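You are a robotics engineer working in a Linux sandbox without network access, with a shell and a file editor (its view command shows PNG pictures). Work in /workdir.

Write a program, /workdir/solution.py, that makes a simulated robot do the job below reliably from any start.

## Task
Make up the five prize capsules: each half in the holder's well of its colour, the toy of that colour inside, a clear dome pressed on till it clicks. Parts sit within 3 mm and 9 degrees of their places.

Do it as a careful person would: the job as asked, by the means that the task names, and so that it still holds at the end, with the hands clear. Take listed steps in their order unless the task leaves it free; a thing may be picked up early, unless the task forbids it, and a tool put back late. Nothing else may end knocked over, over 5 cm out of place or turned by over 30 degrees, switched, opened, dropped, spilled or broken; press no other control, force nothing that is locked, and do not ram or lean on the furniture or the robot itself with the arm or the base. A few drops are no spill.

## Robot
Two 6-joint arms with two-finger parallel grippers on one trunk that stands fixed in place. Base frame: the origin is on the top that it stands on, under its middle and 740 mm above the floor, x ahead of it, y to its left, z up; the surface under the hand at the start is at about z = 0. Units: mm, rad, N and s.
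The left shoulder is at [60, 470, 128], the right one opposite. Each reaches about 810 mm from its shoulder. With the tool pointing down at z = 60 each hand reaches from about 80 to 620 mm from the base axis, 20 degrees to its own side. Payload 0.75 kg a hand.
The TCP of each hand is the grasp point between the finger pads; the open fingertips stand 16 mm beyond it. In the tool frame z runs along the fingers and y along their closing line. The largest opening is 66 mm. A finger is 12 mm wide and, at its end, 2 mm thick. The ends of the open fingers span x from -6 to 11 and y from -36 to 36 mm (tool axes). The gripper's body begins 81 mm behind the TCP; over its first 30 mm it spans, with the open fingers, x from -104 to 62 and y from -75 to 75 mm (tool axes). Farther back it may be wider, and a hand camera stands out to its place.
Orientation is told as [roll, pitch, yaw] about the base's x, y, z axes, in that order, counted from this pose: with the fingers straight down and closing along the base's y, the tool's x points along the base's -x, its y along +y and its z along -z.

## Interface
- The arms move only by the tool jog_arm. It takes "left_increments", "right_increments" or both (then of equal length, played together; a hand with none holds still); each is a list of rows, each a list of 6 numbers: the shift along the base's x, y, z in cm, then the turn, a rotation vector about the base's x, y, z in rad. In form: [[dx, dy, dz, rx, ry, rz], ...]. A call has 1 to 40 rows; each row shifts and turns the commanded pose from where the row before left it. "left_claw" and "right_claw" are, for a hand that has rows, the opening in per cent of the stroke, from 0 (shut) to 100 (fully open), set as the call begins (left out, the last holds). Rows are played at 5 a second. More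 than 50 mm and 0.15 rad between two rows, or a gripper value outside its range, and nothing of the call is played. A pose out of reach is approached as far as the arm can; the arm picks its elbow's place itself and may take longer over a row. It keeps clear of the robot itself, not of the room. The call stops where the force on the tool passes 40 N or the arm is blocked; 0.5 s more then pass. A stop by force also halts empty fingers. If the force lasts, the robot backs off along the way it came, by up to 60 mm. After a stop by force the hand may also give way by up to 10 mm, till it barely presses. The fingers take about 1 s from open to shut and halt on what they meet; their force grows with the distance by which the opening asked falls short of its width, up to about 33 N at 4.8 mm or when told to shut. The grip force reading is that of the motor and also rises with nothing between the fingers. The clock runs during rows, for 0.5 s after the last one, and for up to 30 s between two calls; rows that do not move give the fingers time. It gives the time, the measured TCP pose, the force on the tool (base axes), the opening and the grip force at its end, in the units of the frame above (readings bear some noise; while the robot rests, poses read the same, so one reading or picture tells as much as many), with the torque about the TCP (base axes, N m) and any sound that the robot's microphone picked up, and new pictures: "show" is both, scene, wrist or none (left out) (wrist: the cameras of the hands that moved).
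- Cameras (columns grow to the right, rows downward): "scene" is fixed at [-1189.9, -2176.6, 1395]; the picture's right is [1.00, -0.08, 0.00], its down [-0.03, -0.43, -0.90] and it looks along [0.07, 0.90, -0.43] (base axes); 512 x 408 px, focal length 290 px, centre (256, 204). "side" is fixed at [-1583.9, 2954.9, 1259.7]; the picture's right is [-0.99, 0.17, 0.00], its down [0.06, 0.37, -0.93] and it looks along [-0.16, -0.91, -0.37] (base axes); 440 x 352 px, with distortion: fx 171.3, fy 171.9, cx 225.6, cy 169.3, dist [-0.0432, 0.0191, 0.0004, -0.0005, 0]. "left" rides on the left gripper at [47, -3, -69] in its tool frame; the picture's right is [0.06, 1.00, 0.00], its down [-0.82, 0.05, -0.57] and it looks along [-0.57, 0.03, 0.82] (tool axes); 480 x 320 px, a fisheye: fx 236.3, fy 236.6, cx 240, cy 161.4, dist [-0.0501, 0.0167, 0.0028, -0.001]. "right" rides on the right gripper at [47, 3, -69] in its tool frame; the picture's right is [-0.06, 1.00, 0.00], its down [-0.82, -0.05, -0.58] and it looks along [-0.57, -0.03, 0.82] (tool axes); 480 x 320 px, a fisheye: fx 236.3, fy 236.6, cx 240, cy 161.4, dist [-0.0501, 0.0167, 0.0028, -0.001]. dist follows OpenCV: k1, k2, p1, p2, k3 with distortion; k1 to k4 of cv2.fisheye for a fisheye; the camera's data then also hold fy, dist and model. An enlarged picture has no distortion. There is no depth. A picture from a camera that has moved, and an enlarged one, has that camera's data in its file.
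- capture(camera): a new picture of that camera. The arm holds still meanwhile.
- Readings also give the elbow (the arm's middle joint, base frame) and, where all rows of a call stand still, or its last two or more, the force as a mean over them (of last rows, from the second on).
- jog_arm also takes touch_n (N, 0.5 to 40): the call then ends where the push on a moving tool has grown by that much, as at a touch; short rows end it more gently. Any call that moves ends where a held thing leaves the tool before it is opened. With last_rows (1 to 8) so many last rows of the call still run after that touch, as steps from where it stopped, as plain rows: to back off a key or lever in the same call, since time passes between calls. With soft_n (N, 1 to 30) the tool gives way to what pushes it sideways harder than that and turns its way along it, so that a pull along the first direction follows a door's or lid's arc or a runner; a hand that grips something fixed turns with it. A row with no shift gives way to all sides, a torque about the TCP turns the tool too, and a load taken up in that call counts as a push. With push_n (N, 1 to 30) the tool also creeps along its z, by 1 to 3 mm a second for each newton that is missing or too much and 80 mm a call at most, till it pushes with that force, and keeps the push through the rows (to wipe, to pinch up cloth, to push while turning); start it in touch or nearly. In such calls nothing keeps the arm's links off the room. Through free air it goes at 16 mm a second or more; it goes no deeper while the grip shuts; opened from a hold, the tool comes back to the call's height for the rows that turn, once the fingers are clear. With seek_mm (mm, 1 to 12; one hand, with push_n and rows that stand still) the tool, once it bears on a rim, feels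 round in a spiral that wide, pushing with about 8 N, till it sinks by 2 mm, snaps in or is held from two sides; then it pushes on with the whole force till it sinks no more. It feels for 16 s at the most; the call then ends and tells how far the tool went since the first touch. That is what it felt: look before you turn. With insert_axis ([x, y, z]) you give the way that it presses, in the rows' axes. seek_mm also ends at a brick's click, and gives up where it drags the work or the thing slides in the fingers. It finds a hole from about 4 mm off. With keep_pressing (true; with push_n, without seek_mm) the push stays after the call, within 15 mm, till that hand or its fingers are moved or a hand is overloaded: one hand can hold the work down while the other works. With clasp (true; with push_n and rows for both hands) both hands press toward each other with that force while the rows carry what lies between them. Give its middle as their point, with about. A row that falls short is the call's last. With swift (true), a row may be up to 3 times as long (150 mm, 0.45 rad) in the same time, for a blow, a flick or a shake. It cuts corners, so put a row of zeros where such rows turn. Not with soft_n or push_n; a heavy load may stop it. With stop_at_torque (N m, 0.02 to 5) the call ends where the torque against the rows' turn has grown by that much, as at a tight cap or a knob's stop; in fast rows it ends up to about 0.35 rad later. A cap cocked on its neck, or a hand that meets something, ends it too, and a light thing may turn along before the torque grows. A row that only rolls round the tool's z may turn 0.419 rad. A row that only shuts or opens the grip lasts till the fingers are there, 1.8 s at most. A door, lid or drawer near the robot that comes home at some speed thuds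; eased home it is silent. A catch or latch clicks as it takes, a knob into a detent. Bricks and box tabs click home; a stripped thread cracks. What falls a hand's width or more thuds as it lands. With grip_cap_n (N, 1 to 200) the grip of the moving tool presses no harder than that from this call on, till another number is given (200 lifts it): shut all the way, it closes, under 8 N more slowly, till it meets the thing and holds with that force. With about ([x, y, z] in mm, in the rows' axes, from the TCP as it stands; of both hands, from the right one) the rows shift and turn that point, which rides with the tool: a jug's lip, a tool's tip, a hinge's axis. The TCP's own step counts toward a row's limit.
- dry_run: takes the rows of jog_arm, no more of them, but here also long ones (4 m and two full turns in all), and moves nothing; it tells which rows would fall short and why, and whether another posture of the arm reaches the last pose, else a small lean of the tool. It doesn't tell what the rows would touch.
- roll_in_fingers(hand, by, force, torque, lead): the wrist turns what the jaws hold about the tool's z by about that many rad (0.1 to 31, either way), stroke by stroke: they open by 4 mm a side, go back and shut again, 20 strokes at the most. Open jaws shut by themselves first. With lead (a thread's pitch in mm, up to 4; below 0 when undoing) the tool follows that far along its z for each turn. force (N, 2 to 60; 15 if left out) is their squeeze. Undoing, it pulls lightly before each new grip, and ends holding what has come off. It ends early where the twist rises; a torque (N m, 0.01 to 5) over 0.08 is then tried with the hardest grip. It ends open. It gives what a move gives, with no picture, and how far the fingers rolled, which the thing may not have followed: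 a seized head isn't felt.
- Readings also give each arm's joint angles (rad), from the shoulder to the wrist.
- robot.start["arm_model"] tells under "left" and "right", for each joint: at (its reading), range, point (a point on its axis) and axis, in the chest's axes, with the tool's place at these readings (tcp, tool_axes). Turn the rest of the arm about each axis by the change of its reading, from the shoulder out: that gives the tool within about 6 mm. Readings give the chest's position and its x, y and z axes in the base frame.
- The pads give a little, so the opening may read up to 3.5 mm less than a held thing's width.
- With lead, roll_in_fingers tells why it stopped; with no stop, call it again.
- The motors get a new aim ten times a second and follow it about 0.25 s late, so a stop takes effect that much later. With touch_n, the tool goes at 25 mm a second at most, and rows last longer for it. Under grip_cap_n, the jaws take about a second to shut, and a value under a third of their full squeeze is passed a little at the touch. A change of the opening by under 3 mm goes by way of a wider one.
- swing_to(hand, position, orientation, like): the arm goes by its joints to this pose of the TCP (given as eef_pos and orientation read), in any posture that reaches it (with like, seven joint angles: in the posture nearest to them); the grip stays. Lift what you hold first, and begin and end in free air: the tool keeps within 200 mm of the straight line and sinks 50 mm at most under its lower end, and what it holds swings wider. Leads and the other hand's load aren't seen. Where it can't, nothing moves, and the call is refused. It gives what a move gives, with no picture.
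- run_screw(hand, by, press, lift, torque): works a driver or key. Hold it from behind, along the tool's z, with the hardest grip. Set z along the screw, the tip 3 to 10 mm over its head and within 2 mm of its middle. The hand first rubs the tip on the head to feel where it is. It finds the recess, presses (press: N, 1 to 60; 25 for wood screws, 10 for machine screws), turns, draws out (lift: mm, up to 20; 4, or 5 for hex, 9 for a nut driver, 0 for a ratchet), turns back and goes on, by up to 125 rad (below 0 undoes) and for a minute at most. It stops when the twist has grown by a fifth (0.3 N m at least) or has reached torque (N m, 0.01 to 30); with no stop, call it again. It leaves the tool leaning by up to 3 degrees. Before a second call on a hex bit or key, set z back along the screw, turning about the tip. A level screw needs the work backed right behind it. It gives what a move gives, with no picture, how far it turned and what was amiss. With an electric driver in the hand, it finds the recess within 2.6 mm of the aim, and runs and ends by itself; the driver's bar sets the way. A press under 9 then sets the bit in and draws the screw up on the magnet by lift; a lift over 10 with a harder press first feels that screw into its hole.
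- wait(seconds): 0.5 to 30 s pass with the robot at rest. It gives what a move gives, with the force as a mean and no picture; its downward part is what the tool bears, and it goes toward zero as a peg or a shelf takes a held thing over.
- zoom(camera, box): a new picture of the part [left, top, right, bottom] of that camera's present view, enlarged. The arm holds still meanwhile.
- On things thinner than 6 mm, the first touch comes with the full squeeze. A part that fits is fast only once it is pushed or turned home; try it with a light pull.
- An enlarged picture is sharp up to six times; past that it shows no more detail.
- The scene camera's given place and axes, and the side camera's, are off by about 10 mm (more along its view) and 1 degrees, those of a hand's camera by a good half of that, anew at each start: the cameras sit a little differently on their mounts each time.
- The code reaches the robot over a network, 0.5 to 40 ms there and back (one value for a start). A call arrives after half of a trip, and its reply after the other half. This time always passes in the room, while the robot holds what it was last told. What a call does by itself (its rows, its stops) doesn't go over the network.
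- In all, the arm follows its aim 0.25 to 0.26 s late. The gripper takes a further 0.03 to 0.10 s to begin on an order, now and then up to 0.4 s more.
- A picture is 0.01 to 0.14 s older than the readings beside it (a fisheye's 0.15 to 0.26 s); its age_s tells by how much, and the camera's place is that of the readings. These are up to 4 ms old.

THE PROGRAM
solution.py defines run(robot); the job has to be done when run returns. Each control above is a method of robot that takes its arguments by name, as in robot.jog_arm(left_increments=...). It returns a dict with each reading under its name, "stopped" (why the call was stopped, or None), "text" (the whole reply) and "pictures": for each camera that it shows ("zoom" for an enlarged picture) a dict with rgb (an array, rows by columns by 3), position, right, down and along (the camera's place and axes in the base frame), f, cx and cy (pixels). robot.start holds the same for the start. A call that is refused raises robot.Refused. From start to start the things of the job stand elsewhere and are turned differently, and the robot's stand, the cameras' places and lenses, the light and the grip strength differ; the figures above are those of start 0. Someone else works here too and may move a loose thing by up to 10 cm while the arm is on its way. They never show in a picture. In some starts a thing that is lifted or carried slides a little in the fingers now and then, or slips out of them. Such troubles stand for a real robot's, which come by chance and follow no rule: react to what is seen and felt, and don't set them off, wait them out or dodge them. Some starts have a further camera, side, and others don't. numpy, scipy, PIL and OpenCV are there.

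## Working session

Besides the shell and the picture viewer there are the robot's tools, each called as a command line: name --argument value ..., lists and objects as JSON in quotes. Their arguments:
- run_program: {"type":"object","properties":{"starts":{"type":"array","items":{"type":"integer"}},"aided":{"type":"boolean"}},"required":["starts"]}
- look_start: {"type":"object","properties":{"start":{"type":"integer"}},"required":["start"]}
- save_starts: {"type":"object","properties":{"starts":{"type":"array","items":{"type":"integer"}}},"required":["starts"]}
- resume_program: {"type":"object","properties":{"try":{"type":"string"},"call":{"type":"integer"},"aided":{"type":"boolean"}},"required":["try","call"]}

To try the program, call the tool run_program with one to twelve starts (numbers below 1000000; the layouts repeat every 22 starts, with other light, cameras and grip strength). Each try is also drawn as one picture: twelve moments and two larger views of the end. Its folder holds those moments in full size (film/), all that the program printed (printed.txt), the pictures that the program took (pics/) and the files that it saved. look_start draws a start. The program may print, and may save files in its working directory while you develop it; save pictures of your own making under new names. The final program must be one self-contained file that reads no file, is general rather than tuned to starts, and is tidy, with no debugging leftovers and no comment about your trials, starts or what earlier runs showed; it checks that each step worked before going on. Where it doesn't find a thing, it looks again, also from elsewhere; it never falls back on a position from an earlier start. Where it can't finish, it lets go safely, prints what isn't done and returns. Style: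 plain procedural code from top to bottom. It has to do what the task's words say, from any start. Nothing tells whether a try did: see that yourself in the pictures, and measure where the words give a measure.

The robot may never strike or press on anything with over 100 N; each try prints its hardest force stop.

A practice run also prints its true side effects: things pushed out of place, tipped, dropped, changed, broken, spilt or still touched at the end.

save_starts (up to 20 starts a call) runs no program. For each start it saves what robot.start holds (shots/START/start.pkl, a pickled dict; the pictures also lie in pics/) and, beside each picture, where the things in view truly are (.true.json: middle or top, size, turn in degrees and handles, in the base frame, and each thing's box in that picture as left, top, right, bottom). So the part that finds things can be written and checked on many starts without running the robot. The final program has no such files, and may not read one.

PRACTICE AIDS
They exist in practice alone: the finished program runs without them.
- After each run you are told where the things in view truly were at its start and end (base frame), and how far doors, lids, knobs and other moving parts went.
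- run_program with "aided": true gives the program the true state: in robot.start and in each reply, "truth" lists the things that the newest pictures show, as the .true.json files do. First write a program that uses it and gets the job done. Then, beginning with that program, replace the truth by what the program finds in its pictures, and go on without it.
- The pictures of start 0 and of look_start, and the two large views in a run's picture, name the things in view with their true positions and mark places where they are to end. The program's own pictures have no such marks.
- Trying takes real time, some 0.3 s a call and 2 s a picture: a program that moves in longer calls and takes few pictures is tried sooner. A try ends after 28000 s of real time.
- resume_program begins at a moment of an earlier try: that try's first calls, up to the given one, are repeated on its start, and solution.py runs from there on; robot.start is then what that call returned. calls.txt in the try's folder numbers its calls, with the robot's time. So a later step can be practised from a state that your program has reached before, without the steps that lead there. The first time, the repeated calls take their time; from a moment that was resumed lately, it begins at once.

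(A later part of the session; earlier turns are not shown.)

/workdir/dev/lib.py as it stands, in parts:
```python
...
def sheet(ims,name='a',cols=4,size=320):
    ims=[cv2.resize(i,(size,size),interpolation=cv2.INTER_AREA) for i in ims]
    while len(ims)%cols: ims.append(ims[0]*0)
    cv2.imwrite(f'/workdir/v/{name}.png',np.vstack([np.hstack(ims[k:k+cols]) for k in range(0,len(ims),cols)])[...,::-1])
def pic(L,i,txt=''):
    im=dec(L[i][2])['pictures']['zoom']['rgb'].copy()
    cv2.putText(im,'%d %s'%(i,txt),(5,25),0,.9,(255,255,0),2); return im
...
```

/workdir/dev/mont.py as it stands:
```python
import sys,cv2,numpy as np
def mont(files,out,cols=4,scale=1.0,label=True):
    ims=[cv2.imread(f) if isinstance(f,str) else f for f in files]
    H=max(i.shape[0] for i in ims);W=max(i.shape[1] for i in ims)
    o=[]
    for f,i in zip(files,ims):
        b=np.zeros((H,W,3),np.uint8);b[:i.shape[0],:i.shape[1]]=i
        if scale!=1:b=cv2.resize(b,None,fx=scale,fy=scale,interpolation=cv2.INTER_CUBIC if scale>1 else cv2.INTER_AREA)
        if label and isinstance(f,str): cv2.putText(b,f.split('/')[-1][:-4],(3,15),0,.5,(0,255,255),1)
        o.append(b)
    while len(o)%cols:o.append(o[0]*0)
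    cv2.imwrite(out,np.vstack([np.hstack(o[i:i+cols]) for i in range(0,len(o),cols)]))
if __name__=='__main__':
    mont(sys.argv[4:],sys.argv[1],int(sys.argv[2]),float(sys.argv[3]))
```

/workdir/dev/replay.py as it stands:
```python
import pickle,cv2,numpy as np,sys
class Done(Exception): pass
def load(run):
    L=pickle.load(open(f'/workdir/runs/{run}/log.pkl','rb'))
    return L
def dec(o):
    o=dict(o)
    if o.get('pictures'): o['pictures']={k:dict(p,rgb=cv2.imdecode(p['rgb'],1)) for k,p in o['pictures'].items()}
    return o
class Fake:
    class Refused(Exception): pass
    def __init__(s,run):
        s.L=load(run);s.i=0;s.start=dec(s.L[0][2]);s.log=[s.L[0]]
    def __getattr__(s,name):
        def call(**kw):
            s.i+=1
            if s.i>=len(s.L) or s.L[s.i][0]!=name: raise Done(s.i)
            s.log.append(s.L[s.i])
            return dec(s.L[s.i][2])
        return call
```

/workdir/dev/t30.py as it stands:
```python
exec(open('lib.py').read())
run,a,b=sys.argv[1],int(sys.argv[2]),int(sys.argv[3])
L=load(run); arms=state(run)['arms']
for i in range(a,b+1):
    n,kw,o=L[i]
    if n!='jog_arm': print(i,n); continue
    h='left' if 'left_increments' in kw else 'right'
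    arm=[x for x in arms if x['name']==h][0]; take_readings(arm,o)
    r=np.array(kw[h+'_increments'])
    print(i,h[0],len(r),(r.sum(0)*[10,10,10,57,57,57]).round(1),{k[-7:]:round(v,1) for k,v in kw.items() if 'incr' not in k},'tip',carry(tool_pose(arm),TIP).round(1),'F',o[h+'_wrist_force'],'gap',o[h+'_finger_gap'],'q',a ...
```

```bash
cd /workdir/dev && sed -i "s/'q',arm\['joints'\].round(2),/'q',arm['joints'].round(2) if len(sys.argv)>4 else '',[(t['name'][-4:],t['centre'],t['tilt']) for t in (o.get('truth') or []) if 'holder' not in t['name'] and np.hypot(*(t['centre']-carry(tool_pose(arm),TIP))[:2])<22],/" t30.py; python3 t30.py 017_start15 340 349 | cut -c1-250; python3 - <<'E'
exec(open('lib.py').read())
L=load('017_start14')
for i in (179,180,214,217): print(i,L[i][2]['text'][:900],'\n')
L=load('017_start21'); ims=[pic(L,i) for i in (389,396,405)]
L=load('017_start15'); ims+=[pic(L,i) for i in (348,)]
sheet(ims,cols=4,size=360)
E
```

```text
340 r 2 [ 1.2 -4.6 -2.7  0.6 -0.2 -0.6] {} tip [284.1 -28.1  70.2] F [2.5, 6.5, 0.0] gap 18.1 q  [('half', [285.0, -31.0, 28.0], 0), (' die', [285.0, -32.0, 67.0], 1)] 
341 r 3 [ -1.5   3.6 -13.7  -0.5   0.2   0.5] {} tip [283.3 -24.8  68.4] F [-0.2, 1.0, 2.5] gap 18.1 q  [('half', [285.0, -31.0, 28.0], 0), (' die', [284.0, -28.0, 65.0], 1)] 
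342 r 4 [  2.9  -2.4 -10.   -1.1   0.4   0. ] {} tip [284.5 -26.4  58.9] F [-0.5, -2.1, 0.3] gap 18.1 q  [('half', [285.0, -31.0, 28.0], 0), (' die', [286.0, -30.0, 56.0], 1)] 
343 r 13 [ -2.1  -2.6 -27.1  -0.6   0.2   0.4] {'touch_n': 7.0} tip [282.8 -30.6  36.2] F [0.3, -2.0, -1.4] gap 18.1 q  [('half', [285.0, -32.0, 28.0], 1), (' die', [284.0, -34.0, 33.0], 0)] stopped in row 13 (right hand): the force on the t
344 r 3 [0. 0. 0. 0. 0. 0.] {'ht_claw': 32.9} tip [283.1 -30.2  36.2] F [0.5, 2.4, -0.7] gap 18.6 q  [('half', [285.0, -31.0, 28.0], 1), (' die', [284.0, -34.0, 33.0], 0)] 
345 r 4 [ 1.   1.8 18.5  0.7 -0.4 -0. ] {} tip [283.  -30.7  42.5] F [0.3, 1.4, -3.3] gap 18.6 q  [('half', [285.0, -31.0, 35.0], 0), (' die', [284.0, -34.0, 39.0], 0)] 
346 r 8 [ 0.4 -0.3 50.6  0.  -0.1 -0.2] {'ht_claw': 23.8} tip [283.7 -27.9  95. ] F [0.8, 1.3, -3.1] gap 18.1 q  [('half', [286.0, -29.0, 87.0], 0), (' die', [285.0, -31.0, 91.0], 0)] 
347 r 4 [0. 0. 0. 0. 0. 0.] {'ht_claw': 69.7} tip [284.3 -27.5  97. ] F [1.6, 4.6, -1.8] gap 19.4 q  [('half', [286.0, -29.0, 89.0], 0), (' die', [286.0, -30.0, 87.0], 0)] 
348 zoom
349 r 13 [ 27.8   2.   -3.    0.2  -0.3 -57.3] {'ht_claw': 100.0} tip [308.9 -24.3 104.2] F [-1.9, -3.4, -0.8] gap 19.7 q  [('half', [313.0, -28.0, 96.0], 2), (' die', [312.0, -29.0, 93.0], 2)] 
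179 time: 252.6
left_eef_pos: [128.5, 346.5, 47.6]
left_orientation: [-0.107, 0.002, -0.845]
left_wrist_force: [-0.6, 0.1, 2.6]
left_moment: [0.08, 0.08, -0.01]
left_finger_gap: 65.5
left_grip_force: 0.1
left_joint angles: [0.915, -0.565, 0.0, 2.726, 0.127, 0.979, -0.003]
left_elbow: [-7.0, 557.1, 412.9]
left hand out of reach, approached as far as the arm can: row 1 (row 1: the arm would meet the robot's body; short by 6.0 mm and 0.0 rad)
right_eef_pos: [253.5, -468.3, 258.0]
right_orientation: [0.035, -0.028, 0.038]
right_wrist_force: [-1.0, 0.5, 0.9]
right_moment: [0.01, 0.0, 0.01]
right_finger_gap: 65.7
right_grip_force: 0.1
right_joint angles: [-0.028, -0.559, 0.0, 1.983, 0.037, 1.691, -0.063]
right_elbow: [-48.0, -466.9, 414.1]
left joints allow a turn about the tool's z of: [0.524, 0.0]
chest position: [0.1, 0.0, 127.9]
chest axes: [[1.0, 0.0, 0.0], [0.0, 1.0, 0.0], [0.0, 0.0, 1.0]] 

180 time: 253.4
left_eef_pos: [128.5, 346.6, 47.5]
left_orientation: [-0.107, 0.003, -0.845]
left_wrist_force: [0.5, 0.7, 2.2]
left_moment: [0.04, 0.09, -0.01]
left_finger_gap: 65.5
left_grip_force: 0.0
left_joint angles: [0.915, -0.565, 0.0, 2.728, 0.127, 0.979, -0.003]
left_elbow: [-7.0, 557.1, 412.9]
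left hand out of reach, approached as far as the arm can: row 1 (row 1: the arm would meet the robot's body; short by 5.0 mm and 0.0 rad)
right_eef_pos: [253.5, -468.3, 258.0]
right_orientation: [0.035, -0.028, 0.038]
right_wrist_force: [-0.3, -0.1, 0.3]
right_moment: [0.01, 0.02, -0.02]
right_finger_gap: 65.7
right_grip_force: 0.0
right_joint angles: [-0.028, -0.559, 0.0, 1.983, 0.037, 1.691, -0.063]
right_elbow: [-48.0, -466.9, 414.1]
left joints allow a turn about the tool's z of: [0.524, 0.0]
chest position: [0.1, 0.0, 127.9]
chest axes: [[1.0, 0.0, 0.0], [0.0, 1.0, 0.0], [0.0, 0.0, 1.0]] 

214 time: 285.4
left_eef_pos: [126.8, 347.8, 89.6]
left_orientation: [-0.096, 0.04, -0.588]
left_wrist_force: [-0.2, 1.5, 0.8]
left_moment: [0.07, 0.08, -0.01]
left_finger_gap: 65.5
left_grip_force: 0.0
left_joint angles: [0.92, -0.67, 0.0, 2.621, 0.112, 1.197, 0.293]
left_elbow: [-24.9, 581.1, 400.1]
left hand out of reach, approached as far as the arm can: row 1 (row 1: the arm would meet the robot's body; short by 10.0 mm and 0.105 rad)
right_eef_pos: [253.6, -468.4, 257.9]
right_orientation: [0.035, -0.028, 0.038]
right_wrist_force: [-0.6, -0.3, -0.7]
right_moment: [0.02, 0.01, -0.03]
right_finger_gap: 65.7
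right_grip_force: 0.0
right_joint angles: [-0.028, -0.559, 0.0, 1.983, 0.037, 1.691, -0.063]
right_elbow: [-48.0, -466.9, 414.1]
left joints allow a turn about the tool's z of: [1.396, 0.0]
chest position: [0.1, 0.0, 127.9]
chest axes: [[1.0, 0.0, 0.0], [0.0, 1.0, 0.0], [0.0, 0.0, 1.0 

217 time: 287.7
left_eef_pos: [126.7, 347.9, 89.4]
left_orientation: [-0.096, 0.04, -0.588]
left_wrist_force: [0.5, 0.9, 0.8]
left_moment: [0.05, 0.09, -0.01]
left_finger_gap: 65.5
left_grip_force: 0.1
left_joint angles: [0.92, -0.67, 0.0, 2.623, 0.112, 1.197, 0.293]
left_elbow: [-24.0, 581.0, 399.9]
left hand out of reach, approached as far as the arm can: row 1 (row 1: the arm would meet the robot's body; short by 7.0 mm and 0.035 rad)
right_eef_pos: [253.6, -468.4, 257.9]
right_orientation: [0.035, -0.028, 0.038]
right_wrist_force: [-0.2, 0.4, -0.8]
right_moment: [0.0, 0.01, -0.02]
right_finger_gap: 65.7
right_grip_force: 0.0
right_joint angles: [-0.028, -0.559, 0.0, 1.983, 0.037, 1.691, -0.063]
right_elbow: [-48.0, -466.9, 414.1]
left joints allow a turn about the tool's z of: [1.396, 0.0]
chest position: [0.1, 0.0, 127.9]
chest axes: [[1.0, 0.0, 0.0], [0.0, 1.0, 0.0], [0.0, 0.0, 1.0]] 
```

View /workdir/v/a.png

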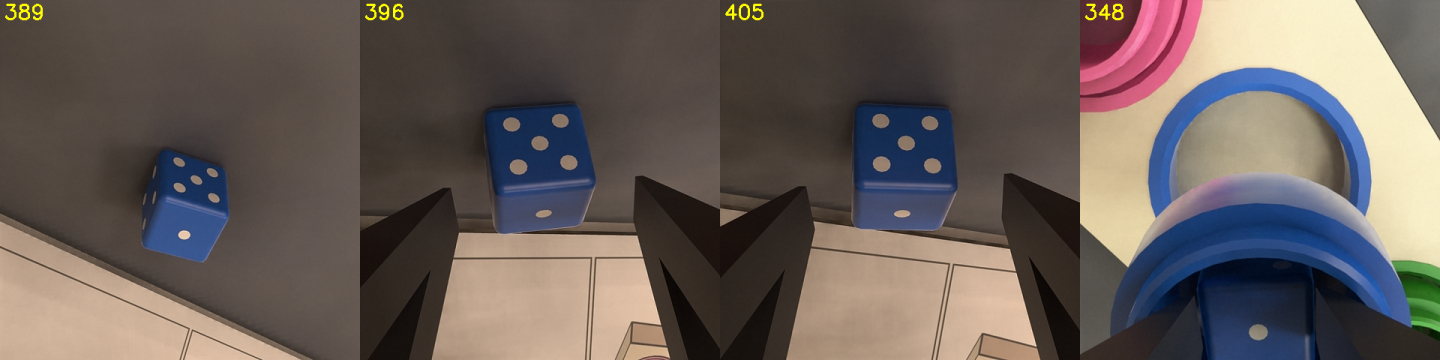

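```bash
cd /workdir/dev && wc -l src/*.py && cat src/10_head.py src/20_geom.py
```

```text
   69 src/10_head.py
  236 src/20_geom.py
  122 src/30_view.py
  263 src/40_holder.py
  145 src/50_parts.py
  145 src/60_map.py
  168 src/70_plan.py
  501 src/80_job.py
   98 src/90_rec.py
 1747 total
"""Make up five prize capsules: halves into their wells, toys inside, domes pressed on.

The arms' readings are several degrees off, so each arm first calibrates itself on the
holder with its hand camera. Every part is then found, measured from close by, gripped,
measured again in the fingers and set in its place. Units are mm, rad and N.
"""
from itertools import combinations, permutations

import cv2
import numpy as np
from scipy.optimize import least_squares

HANDS = ("left", "right")
UP = np.array([0.0, 0.0, 1.0])

# Colours, once the table is made grey: lowest hue, highest hue, least saturation.
COLOURS = {"red": (-9, 12, 0.5), "yellow": (34, 62, 0.55), "green": (88, 132, 0.38),
           "blue": (212, 232, 0.44), "pink": (-38, -10, 0.33)}

# The holder, in its own frame: x along the row of wells, origin on the table.
HOLDER_SIZE = np.array([340.0, 90.0, 27.0])
WELL_PITCH = 66.0
RING_RADIUS = 30.45

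# The parts: radius and height, the height of their foot in a finished capsule, and of the fingertips on them.
STEPS = ("half", "toy", "dome")
PART_SIZE = {"half": (24.7, 32.0), "toy": (16.0, 23.0), "dome": (24.7, 26.0)}
SEAT = {"half": 12.0, "toy": 16.0, "dome": 38.0}
GRIP_HEIGHT = {"half": 17.5, "dome": 5.0}
LOWEST_GRIP = {"half": 12.0, "dome": 1.5}
# Toys are held as high as their flanks are steep, for the fingers reach only a little way into a half.
TOYS = {"red": "car", "yellow": "duck", "green": "frog", "blue": "die", "pink": "pig"}
TOY_GRIP_HEIGHT = {"car": 10.5, "duck": 11.5, "frog": 5.0, "die": 13.0, "pig": 10.0}
MOST_TROUBLES = 4   # per step, before it is given up
MOUTH_RADIUS, MOUTH_HEIGHT = 19.2, 44.0

# The round parts: (radius, height) along their outline, and of further circles that show as edges.
SHAPES = {"half": {"walls": [[(21.0, 0), (22.8, 4), (24.2, 8), (24.7, 12), (24.7, 26), (21.8, 31), (20.9, 32)]],
                   "lines": [(MOUTH_RADIUS, 32), (20.9, 32), (21.8, 31), (24.7, 26)]},
          "dome": {"walls": [[(24.8, 0), (24.6, 10), (24.2, 14), (22.6, 18), (19.0, 22), (14.5, 25.5)],
                             [(22.3, 0), (22.1, 10), (21.9, 13.5), (20.7, 17), (18.1, 20.3), (13.5, 23.5)]],
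                   "lines": [(24.8, 0), (24.8, 2.9), (22.3, 0)]}}
LEAST_SCORE = {"half": 0.42, "dome": 0.33}

# The hand, in the tool frame.
FINGERS_DOWN = np.diag([-1.0, 1.0, -1.0])
OPEN_GAP = 66.0
GRIP_FORCE = {"half": 15.0, "toy": 15.0, "dome": 24.0}
GUARD_FORCE = 15.0
TIP = np.array([2.5, 0.0, 16.0])
JOINTS = [0, 1, 3, 4, 5, 6]
SLACK = np.array([3.2, 10.5, 8.0, 0.0, 4.0, 0.0]) * 1e-3   # half of each joint's dead band
LEANS = np.arange(0, 0.6, 0.07)
SAG = 12.0   # how far below its path the hand may pass
WIDE_VIEW = [60, 0, 420, 320]
VIEW_SIZE = 480

# The robot's stand and its mast, which leans back, as upright cylinders (x, y, radius, top).
STAND = [(0, 0, 50, 52), (0, 0, 38, 105), (-8, 0, 24, 150), (-28, 0, 24, 195), (-50, 0, 24, 240), (-75, 0, 24, 400)]

# The map of the table.
GRID_STEP = 3.0
GRID = np.moveaxis(np.mgrid[-60:840:GRID_STEP, -660:660:GRID_STEP, 0:1], 0, -1)[:, :, 0]


class Trouble(Exception):
    """A step has not worked."""


# ---------------------------------------------------------------- geometry

def turn(vector):
    return cv2.Rodrigues(np.array(vector, float))[0]


def turn_vector(rotation):
    if np.trace(rotation) > 2.9999:
        return (rotation - rotation.T)[[2, 0, 1], [1, 2, 0]] / 2
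    return cv2.Rodrigues(np.ascontiguousarray(rotation))[0].ravel()


def frame(rotation, origin):
    pose = np.eye(4)
    pose[:3, :3], pose[:3, 3] = rotation, origin
    return pose


def frame_of_axes(axes, origin):
    u, _, vt = np.linalg.svd(np.array(axes, float).T)
    return frame(u @ vt, origin)


def nudge(six):
    """The pose of a rotation vector followed by a shift."""
    return frame(turn(six[:3]), six[3:6])


def flat_frame(x, y, yaw):
    return frame(turn(UP * yaw), [x, y, 0.0])


def inverse(pose):
    return frame(pose[:3, :3].T, -pose[:3, :3].T @ pose[:3, 3])


def carry(pose, points):
    return np.asarray(points, float) @ pose[:3, :3].T + pose[:3, 3]


def shifted(pose, shift):
    return frame(pose[:3, :3], pose[:3, 3] + shift)


def unit(vectors):
    return vectors / (np.linalg.norm(vectors, axis=-1, keepdims=True) + 1e-12)


def wrap(angle):
    return (angle + np.pi) % (2 * np.pi) - np.pi


def circle(count):
    angles = np.arange(count) * 2 * np.pi / count
    return np.c_[np.cos(angles), np.sin(angles), np.zeros(count)]


def hand_pose(tip, yaw, lean=0.0, roll=0.0):
    """Tool pose with the fingertips at tip. The camera faces along yaw; with lean the fingers do too."""
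    rotation = turn(UP * yaw) @ turn([0, -lean, 0]) @ turn([roll, 0, 0]) @ FINGERS_DOWN
    return frame(rotation, np.asarray(tip, float) - rotation @ TIP)


# ---------------------------------------------------------------- arms

def make_arm(start, hand):
    """An arm's state. It has two chains of joints: as the motors read it, and as it truly stands."""
    model, chest = start["arm_model"][hand], np.array(start["chest position"])
    points = np.array(model["point"])[JOINTS] + chest
    tool = frame_of_axes(model["tool_axes"], np.array(model["tcp"]) + chest)
    chain = {"at": np.array(model["at"])[JOINTS], "points": points, "tool": tool,
             "axes": unit(np.array(model["axis"])[JOINTS])}
    arm = {"name": hand, "read": chain, "true": chain, "errors": np.zeros(18), "shoulder": points[1],
           "side": np.sign(points[1, 1]), "wrist": np.linalg.norm(points[4] - tool[:3, 3]),
           "stretch": np.linalg.norm(points[2] - points[1]) + np.linalg.norm(points[4] - points[2]),
           "slack": np.zeros(6), "sightings": [], "held": None, "lost": None, "heard": "", "parked": False}
    take_readings(arm, start)
    picture = start["pictures"][hand]
    camera = frame_of_axes([picture["right"], picture["down"], picture["along"]], picture["position"])
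    arm["mount"] = arm["given mount"] = inverse(tool_pose(arm)) @ camera
    arm["lens"] = {key: picture[key] for key in ("f", "cx", "cy")}
    return arm


def corrected(arm, errors):
    """The true chain and camera mount, given the errors of the joints, of the arm's foot and of the mount."""
    chain, foot = arm["read"], frame(np.eye(3), arm["shoulder"])
    base = foot @ nudge(errors[6:12]) @ inverse(foot)
    return ({"at": chain["at"] - errors[:6], "points": carry(base, chain["points"]), "tool": base @ chain["tool"],
             "axes": chain["axes"] @ base[:3, :3].T}, arm["given mount"] @ nudge(errors[12:]))


def forward(chain, joints):
    """Tool pose and Jacobian at these joint angles."""
    pose, points, axes = np.eye(4), [], []
    for axis, point, angle in zip(chain["axes"], chain["points"], joints - chain["at"]):
        points.append(carry(pose, point))
        axes.append(pose[:3, :3] @ axis)
        rotation = turn(axis * angle)
        pose = pose @ frame(rotation, point - rotation @ point)
    pose = pose @ chain["tool"]
    return pose, np.hstack([np.cross(axes, pose[:3, 3] - np.array(points)), axes]).T


def solve_joints(chain, goal, joints):
    joints = np.array(joints, float)
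    for _ in range(30):
        pose, jacobian = forward(chain, joints)
        error = np.r_[goal[:3, 3] - pose[:3, 3], turn_vector(goal[:3, :3] @ pose[:3, :3].T)]
        if np.abs(error[:3]).max() < 0.01 and np.abs(error[3:]).max() < 5e-5:
            break
        step = np.linalg.lstsq(jacobian, error, rcond=None)[0]
        joints += step / max(1.0, np.abs(step).max() / 0.3)
    return joints


def take_readings(arm, reply):
    hand = arm["name"]
    roll, pitch, yaw = reply[hand + "_orientation"]
    rotation = turn(UP * yaw) @ turn([0, pitch, 0]) @ turn([roll, 0, 0]) @ FINGERS_DOWN
    rough = np.array(reply[hand + "_joint angles"])[JOINTS]
    arm["joints"] = solve_joints(arm["read"], frame(rotation, reply[hand + "_eef_pos"]), rough)
    arm["gap"] = reply[hand + "_finger_gap"]


def tool_pose(arm):
    """Where the tool truly is, as far as the calibration knows."""
    return forward(arm["true"], arm["joints"])[0]


def held_foot(arm):
    """Where the foot of the held part is."""
    return (tool_pose(arm) @ arm["held"]["hold"])[:3, 3]


def bearing(arm, point):
    return np.arctan2(point[1] - arm["shoulder"][1], point[0] - arm["shoulder"][0])


def between(arm, a, b, share):
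    """A pose on the straight way from a to b, on which the wrist never turns past its ends."""
    headings = [bearing(arm, pose[:3, 3]) for pose in (a, b)]
    twists = [wrap(np.arctan2(-pose[0, 1], pose[1, 1]) - heading) for pose, heading in zip((a, b), headings)]
    spin = UP * (twists[1] - twists[0] + wrap(headings[1] - headings[0]))
    lean = turn_vector(turn(-spin) @ b[:3, :3] @ a[:3, :3].T)
    return frame(turn(spin * share) @ turn(lean * share) @ a[:3, :3], a[:3, 3] + (b[:3, 3] - a[:3, 3]) * share)


def spare_reach(arm, pose):
    """How much farther the arm could stretch at this pose, keeping its elbow a little bent."""
    wrist = pose[:3, 3] - pose[:3, 2] * arm["wrist"]
    return arm["stretch"] - 12 - np.linalg.norm(wrist - arm["shoulder"])


def within_reach(arm, pose):
    """The pose, drawn toward the shoulder as far as is needed to reach it."""
    inward = unit((arm["shoulder"] - pose[:3, 3]) * [1, 1, 0])
    while spare_reach(arm, pose) < 0 and np.linalg.norm((arm["shoulder"] - pose[:3, 3])[:2]) > 200:
        pose = shifted(pose, inward * 3)
    return pose


def jog(robot, arm, rows, **options):
    reply = robot.jog_arm(**{arm["name"] + "_increments": rows}, **options)
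    take_readings(arm, reply)
    arm["heard"] += str(reply.get("heard", ""))
    arm["parked"] = False
    if arm["held"] and arm["gap"] < 0.6 * arm["held"]["gap"]:
        arm["held"], arm["lost"] = None, dict(arm["held"], place=held_foot(arm) * [1, 1, 0])
        raise Trouble("it slipped out of the fingers")
    return reply


def follow(robot, arm, path, rest=1, gap=None, **options):
    """Go through these joint readings, taking up the slack of the joints that turn back."""
    aims, slack = [forward(arm["read"], arm["joints"])[0]], arm["slack"]
    for last, joints in zip([arm["joints"]] + path, path):
        wanted = np.where(np.abs(joints - last) > 7e-4, np.sign(joints - last) * SLACK, slack)
        slack = slack + np.clip(wanted - slack, -0.021, 0.021)
        aims.append(forward(arm["read"], joints + slack - arm["slack"])[0])
    rows = []
    for a, b in zip(aims, aims[1:]):
        row = np.r_[(b[:3, 3] - a[:3, 3]) / 10, turn_vector(b[:3, :3] @ a[:3, :3].T)]
        parts = int(np.ceil(max(np.linalg.norm(row[:3]) / 4.9, np.linalg.norm(row[3:]) / 0.149, 1e-6)))
        rows += [(row / parts).tolist()] * parts
    if gap is not None:
        options[arm["name"] + "_claw"] = float(np.clip(100 * gap / OPEN_GAP, 0, 100))
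    short = np.abs(path[-1] - arm["joints"]).max() < 0.15
    reply = jog(robot, arm, (rows + [[0.0] * 6] * rest)[:40], **options)
    lag = slack + path[-1] - arm["joints"] if short else slack * 0.7
    arm["slack"] = np.zeros(6) if reply["stopped"] else np.clip(lag, -SLACK, SLACK)
    return reply


def move(robot, arm, goal, stride=30.0, rest=1, **options):
    """Go straight to a true tool pose."""
    start = tool_pose(arm)
    distance = np.linalg.norm(goal[:3, 3] - start[:3, 3])
    angle = 8 * np.linalg.norm(turn_vector(between(arm, start, goal, 1 / 8)[:3, :3] @ start[:3, :3].T))
    count = int(min(max(1, np.ceil(distance / stride), np.ceil(angle / 0.11)), 38 - rest))
    path = [arm["joints"]]
    for row in range(1, count + 1):
        path.append(solve_joints(arm["true"], between(arm, start, goal, row / count), path[-1]))
    return follow(robot, arm, path[1:], rest, **options)


def tip_error(arm, goal):
    return carry(goal, TIP) - carry(tool_pose(arm), TIP)


def trim(robot, arm, error):
    """Shift the fingertips sideways by the wrist alone, which has little slack."""
    pose, jacobian = forward(arm["true"], arm["joints"])
    slopes = jacobian[:3, 3:5].T + np.cross(jacobian[3:, 3:5].T, pose[:3, :3] @ TIP)
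    change = 0.75 * np.linalg.solve(slopes[:, :2].T, error[:2])
    change = np.where(np.abs(change) > 2e-3, np.clip(change, -0.02, 0.02), 0.0)
    follow(robot, arm, [arm["joints"] + np.r_[0, 0, 0, change, 0]])


def settle(robot, arm, goal, tolerance=0.9, tries=7):
    """Creep up on a pose until the fingertips are within a tolerance that widens with each try."""
    for attempt in range(tries):
        error = tip_error(arm, goal)
        if abs(error[2]) > 2 + 0.3 * attempt or np.linalg.norm(error[:2]) > 3.5:
            move(robot, arm, shifted(goal, UP * (1.0 if error[2] < 0 else 0.0)), stride=6.0, rest=2)
        elif np.linalg.norm(error[:2]) > tolerance + 0.1 * attempt:
            trim(robot, arm, error)
        else:
            return


def set_gap(robot, arm, gap, **options):
    rows = [[0.0] * 6] * int(3 + abs(gap - arm["gap"]) / 14)
    return jog(robot, arm, rows, **{arm["name"] + "_claw": float(np.clip(100 * gap / OPEN_GAP, 0, 100))}, **options)
```

```bash
cd /workdir/dev && cat src/70_plan.py
```

```text
# ---------------------------------------------------------------- planning

def finger_points(gap, heights):
    """The fingers' outer edges at these heights above their tips."""
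    return np.array([[TIP[0] + x, side * (gap / 2 + 2.6 + 0.38 * height), TIP[2] - height]
                     for height in heights for side in (-1, 1) for x in (-5.2 - 0.16 * height, 5 + 0.4 * height)])


def hand_points(gap):
    """Points on the fingers, the camera, the rail and the bracket opposite the camera."""
    camera = [[x, y, -56] for x in (36, 66) for y in (-16, 0, 16)]
    rail = [[x, y, -81] for x in (-30, 0, 35) for y in (-75, -50, -25, 0, 25, 50, 75)]
    bracket = [[x, y, z] for x, z in ((-65, -81), (-104, -81), (-115, -150)) for y in (-28, 0, 28)]
    return np.vstack([finger_points(gap, (0, 10, 22, 36, 52, 70)), camera, rail, bracket])


def grip_height(part):
    """How high the fingertips take a part: a toy lower each time that it has got away."""
    if part["kind"] == "toy":
        return max(TOY_GRIP_HEIGHT[TOYS[part["colour"]]] - 2.0 * part.get("escapes", 0), 5.0)
    return GRIP_HEIGHT[part["kind"]]


def hold_of(part, lean=0.0, roll=0.0):
    """How a part that is gripped with this lean and roll sits in the tool frame."""
    height = grip_height(part)
    height = max(height, 3 + 20 * abs(roll)) if part["kind"] == "toy" else height + 5 * np.sin(lean)
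    return inverse(hand_pose([4 * np.tan(lean), 0, height], 0.0, lean, roll))


def holding(place, yaw, hold):
    """The tool pose at which a part with this hold stands upright at a place."""
    return frame(turn(UP * yaw), place) @ inverse(hold)


def open_gap(kind):
    return 36.0 if kind == "toy" else OPEN_GAP


def note_failure(world, arm, place, yaw):
    """Let later plans shun this way of coming to a place."""
    world["failures"].append((arm["name"], place, yaw))


def best_yaw(world, arm, place, hold, gap, grips=None):
    """The cost and the yaw of the best way to stand the hand at a place; a toy's grips narrow the choice."""
    heading, points = bearing(arm, place), hand_points(gap)
    options = [(abs(twist), twist) for twist in np.linspace(-1.6, 1.6, 17)]
    if grips:
        options = [(cost + 150 * off ** 2, wrap(yaw + way + off - heading))
                   for yaw, cost in grips for way in (0, np.pi) for off in (-0.2, -0.1, 0, 0.1, 0.2)]
        options = [(cost + abs(twist) / 2, twist) for cost, twist in options if abs(twist) < 2.4]
    failed = [yaw for hand, where, yaw in world["failures"]
              if hand == arm["name"] and np.linalg.norm((where - place)[:2]) < 25]
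    best = (np.inf, heading)
    for cost, twist in sorted(options):
        if cost >= best[0]:
            break
        pose = holding(place, heading + twist, hold)
        spare = spare_reach(arm, shifted(pose, UP * (50 if place[2] > 8 else 20)))
        if spare > 0:
            cost += (max(0.0, 32 - spare) / 10) ** 2 + 3 * sum(abs(wrap(heading + twist - yaw)) < 0.5 for yaw in failed)
            cost += (max(0.0, 13 - clearance(world, carry(pose, points), place)) / 3) ** 2
            best = min(best, (cost, heading + twist))
    return best


def look_pose(world, arm, place):
    """The pose, as upright as can be, from which the camera looks down on a place from close by, and its yaw."""
    options = []
    for lean in LEANS:
        hold = frame(hold_of({"kind": "dome"}, lean)[:3, :3], [26.0, 0.0, 84.0])
        cost, yaw = best_yaw(world, arm, place, hold, OPEN_GAP)
        options.append((cost + 25 * lean + 100 * lean ** 2 * (cost < np.inf), -lean, yaw, hold))
    _, _, yaw, hold = min(options, key=lambda option: option[:2])
    return drawn_back(world, arm, holding(place, yaw, hold)), yaw


def plan_grip(world, part, seat, arms):
    """The best hand, hold and yaw to take a part with, and the hand that is to set it in its seat.

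    A part that cannot be seated well from that hold is first put down where that hand can take it anew.
    """
    kind, options = part["kind"], []
    lean_cost = {"half": 40.0, "toy": 300.0, "dome": 70.0}[kind]
    seating = {(arm["name"], lean): best_yaw(world, arm, seat, hold_of(part, lean), open_gap(kind) - 10)[0]
               + lean_cost * lean ** 2 for arm in world["arms"] for lean in LEANS}
    taker = min(seating, key=seating.get)
    relayed = seating[taker] + 8.0 * (1 + 3 * part.get("relays", 0))
    tilts = [(lean, 0.0) for lean in LEANS]
    if part.get("grips"):
        tilts += [(lean, roll) for lean in LEANS[::2] for roll in (-0.3, -0.15, 0.15, 0.3)]
    for arm in arms:
        for lean, roll in tilts:
            hold, onward = hold_of(part, lean, roll), np.inf if roll else seating[arm["name"], lean]
            cost, yaw = best_yaw(world, arm, part["place"], hold, open_gap(kind), part.get("grips"))
            options.append({"arm": arm, "hold": hold, "yaw": yaw, "direct": onward <= relayed, "taker": taker[0],
                            "cost": cost + 8 * lean + 25 * abs(roll) + min(onward, relayed)})
    return min(options, key=lambda option: option["cost"])


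def free_spot(world, arm):
    """A free place on the table, and a yaw there, where this hand can leave its part for the hand that seats it."""
    held, here = arm["held"], tool_pose(arm)[:3, 3]
    taker = next(other for other in world["arms"] if other["name"] == held["taker"])
    radius, rough, options = PART_SIZE[held["kind"]][0], [], []
    for place in np.mgrid[70:520:20, -400:401:20, 0:1].reshape(3, -1).T.astype(float):
        spans = [np.linalg.norm((place - each["shoulder"])[:2]) for each in (arm, taker)]
        cost = sum(max(0, span - 530, 250 - span) / 15 for span in spans) + np.linalg.norm((place - here)[:2]) / 200
        if cost < 16:
            room = clearance(world, place[None] + UP * 10) - radius
            rough.append((cost + max(0, 42 - room) / 5 + 3 * max(0, 14 - room), place))
    for cost, place in sorted(rough, key=lambda option: option[0])[:25]:
        leaving, yaw = best_yaw(world, arm, place, held["hold"], open_gap(held["kind"]))
        taking = min(best_yaw(world, taker, place, hold_of(held, lean), open_gap(held["kind"]))[0] + 20 * lean
                     for lean in LEANS[::2])
        options.append((cost + leaving + min(taking, 50), place, yaw))
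    return min(options, key=lambda option: option[0])[1:]


def moving_points(arm):
    """Points of the hand and round the foot of what it holds."""
    points = hand_points(arm["gap"])
    if arm["held"]:
        points = np.vstack([points, carry(arm["held"]["hold"], circle(8) * PART_SIZE[arm["held"]["kind"]][0])])
    return points


def drawn_back(world, arm, pose):
    """The pose, drawn toward the shoulder until it is within reach and clear of tall things."""
    pose, inward = within_reach(arm, pose), unit((arm["shoulder"] - pose[:3, 3]) * [1, 1, 0])
    for back in range(0, 120, 10):
        if clearance(world, carry(shifted(pose, inward * back), moving_points(arm))) > 8:
            return shifted(pose, inward * back)
    return pose


def travel(robot, world, arm, goal, rest=1, **options):
    """Go to a pose by the lowest path that is clear, with the other hand out of the way."""
    for other in world["arms"]:
        if other is not arm and not other["parked"]:
            park(robot, other)
    start, points = tool_pose(arm), moving_points(arm)

    def raised(pose, height):
        rise = height - carry(pose, points)[:, 2].min()
        return within_reach(arm, shifted(pose, UP * rise)) if rise > 3 else pose

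    paths, near = [], np.linalg.norm((goal - start)[:2, 3]) < 70
    for height in range(22 if near else 52, 180, 10):
        a, b = raised(start, height), raised(goal, height)
        count = 2 + int(np.linalg.norm((b - a)[:3, 3]) / 15 + 12 * np.linalg.norm((b - a)[:3, 1]))
        room = min(clearance(world, carry(between(arm, a, b, share), points) - UP * SAG)
                   for share in np.linspace(0, 1, count))
        paths.append((min(room, 6) - height / 100, a, b))
        if room > 5:
            break
    _, a, b = max(paths, key=lambda path: path[0])
    for stop in [a] * (a is not start) + [b] + [goal] * (b is not goal):
        for _ in range(3):
            reply = move(robot, arm, stop, stride=22.0 if arm["held"] else 40.0,
                         rest=rest if stop is goal else 0, **options)
            if not reply["stopped"]:
                break
        else:
            raise Trouble("the way was blocked")
```

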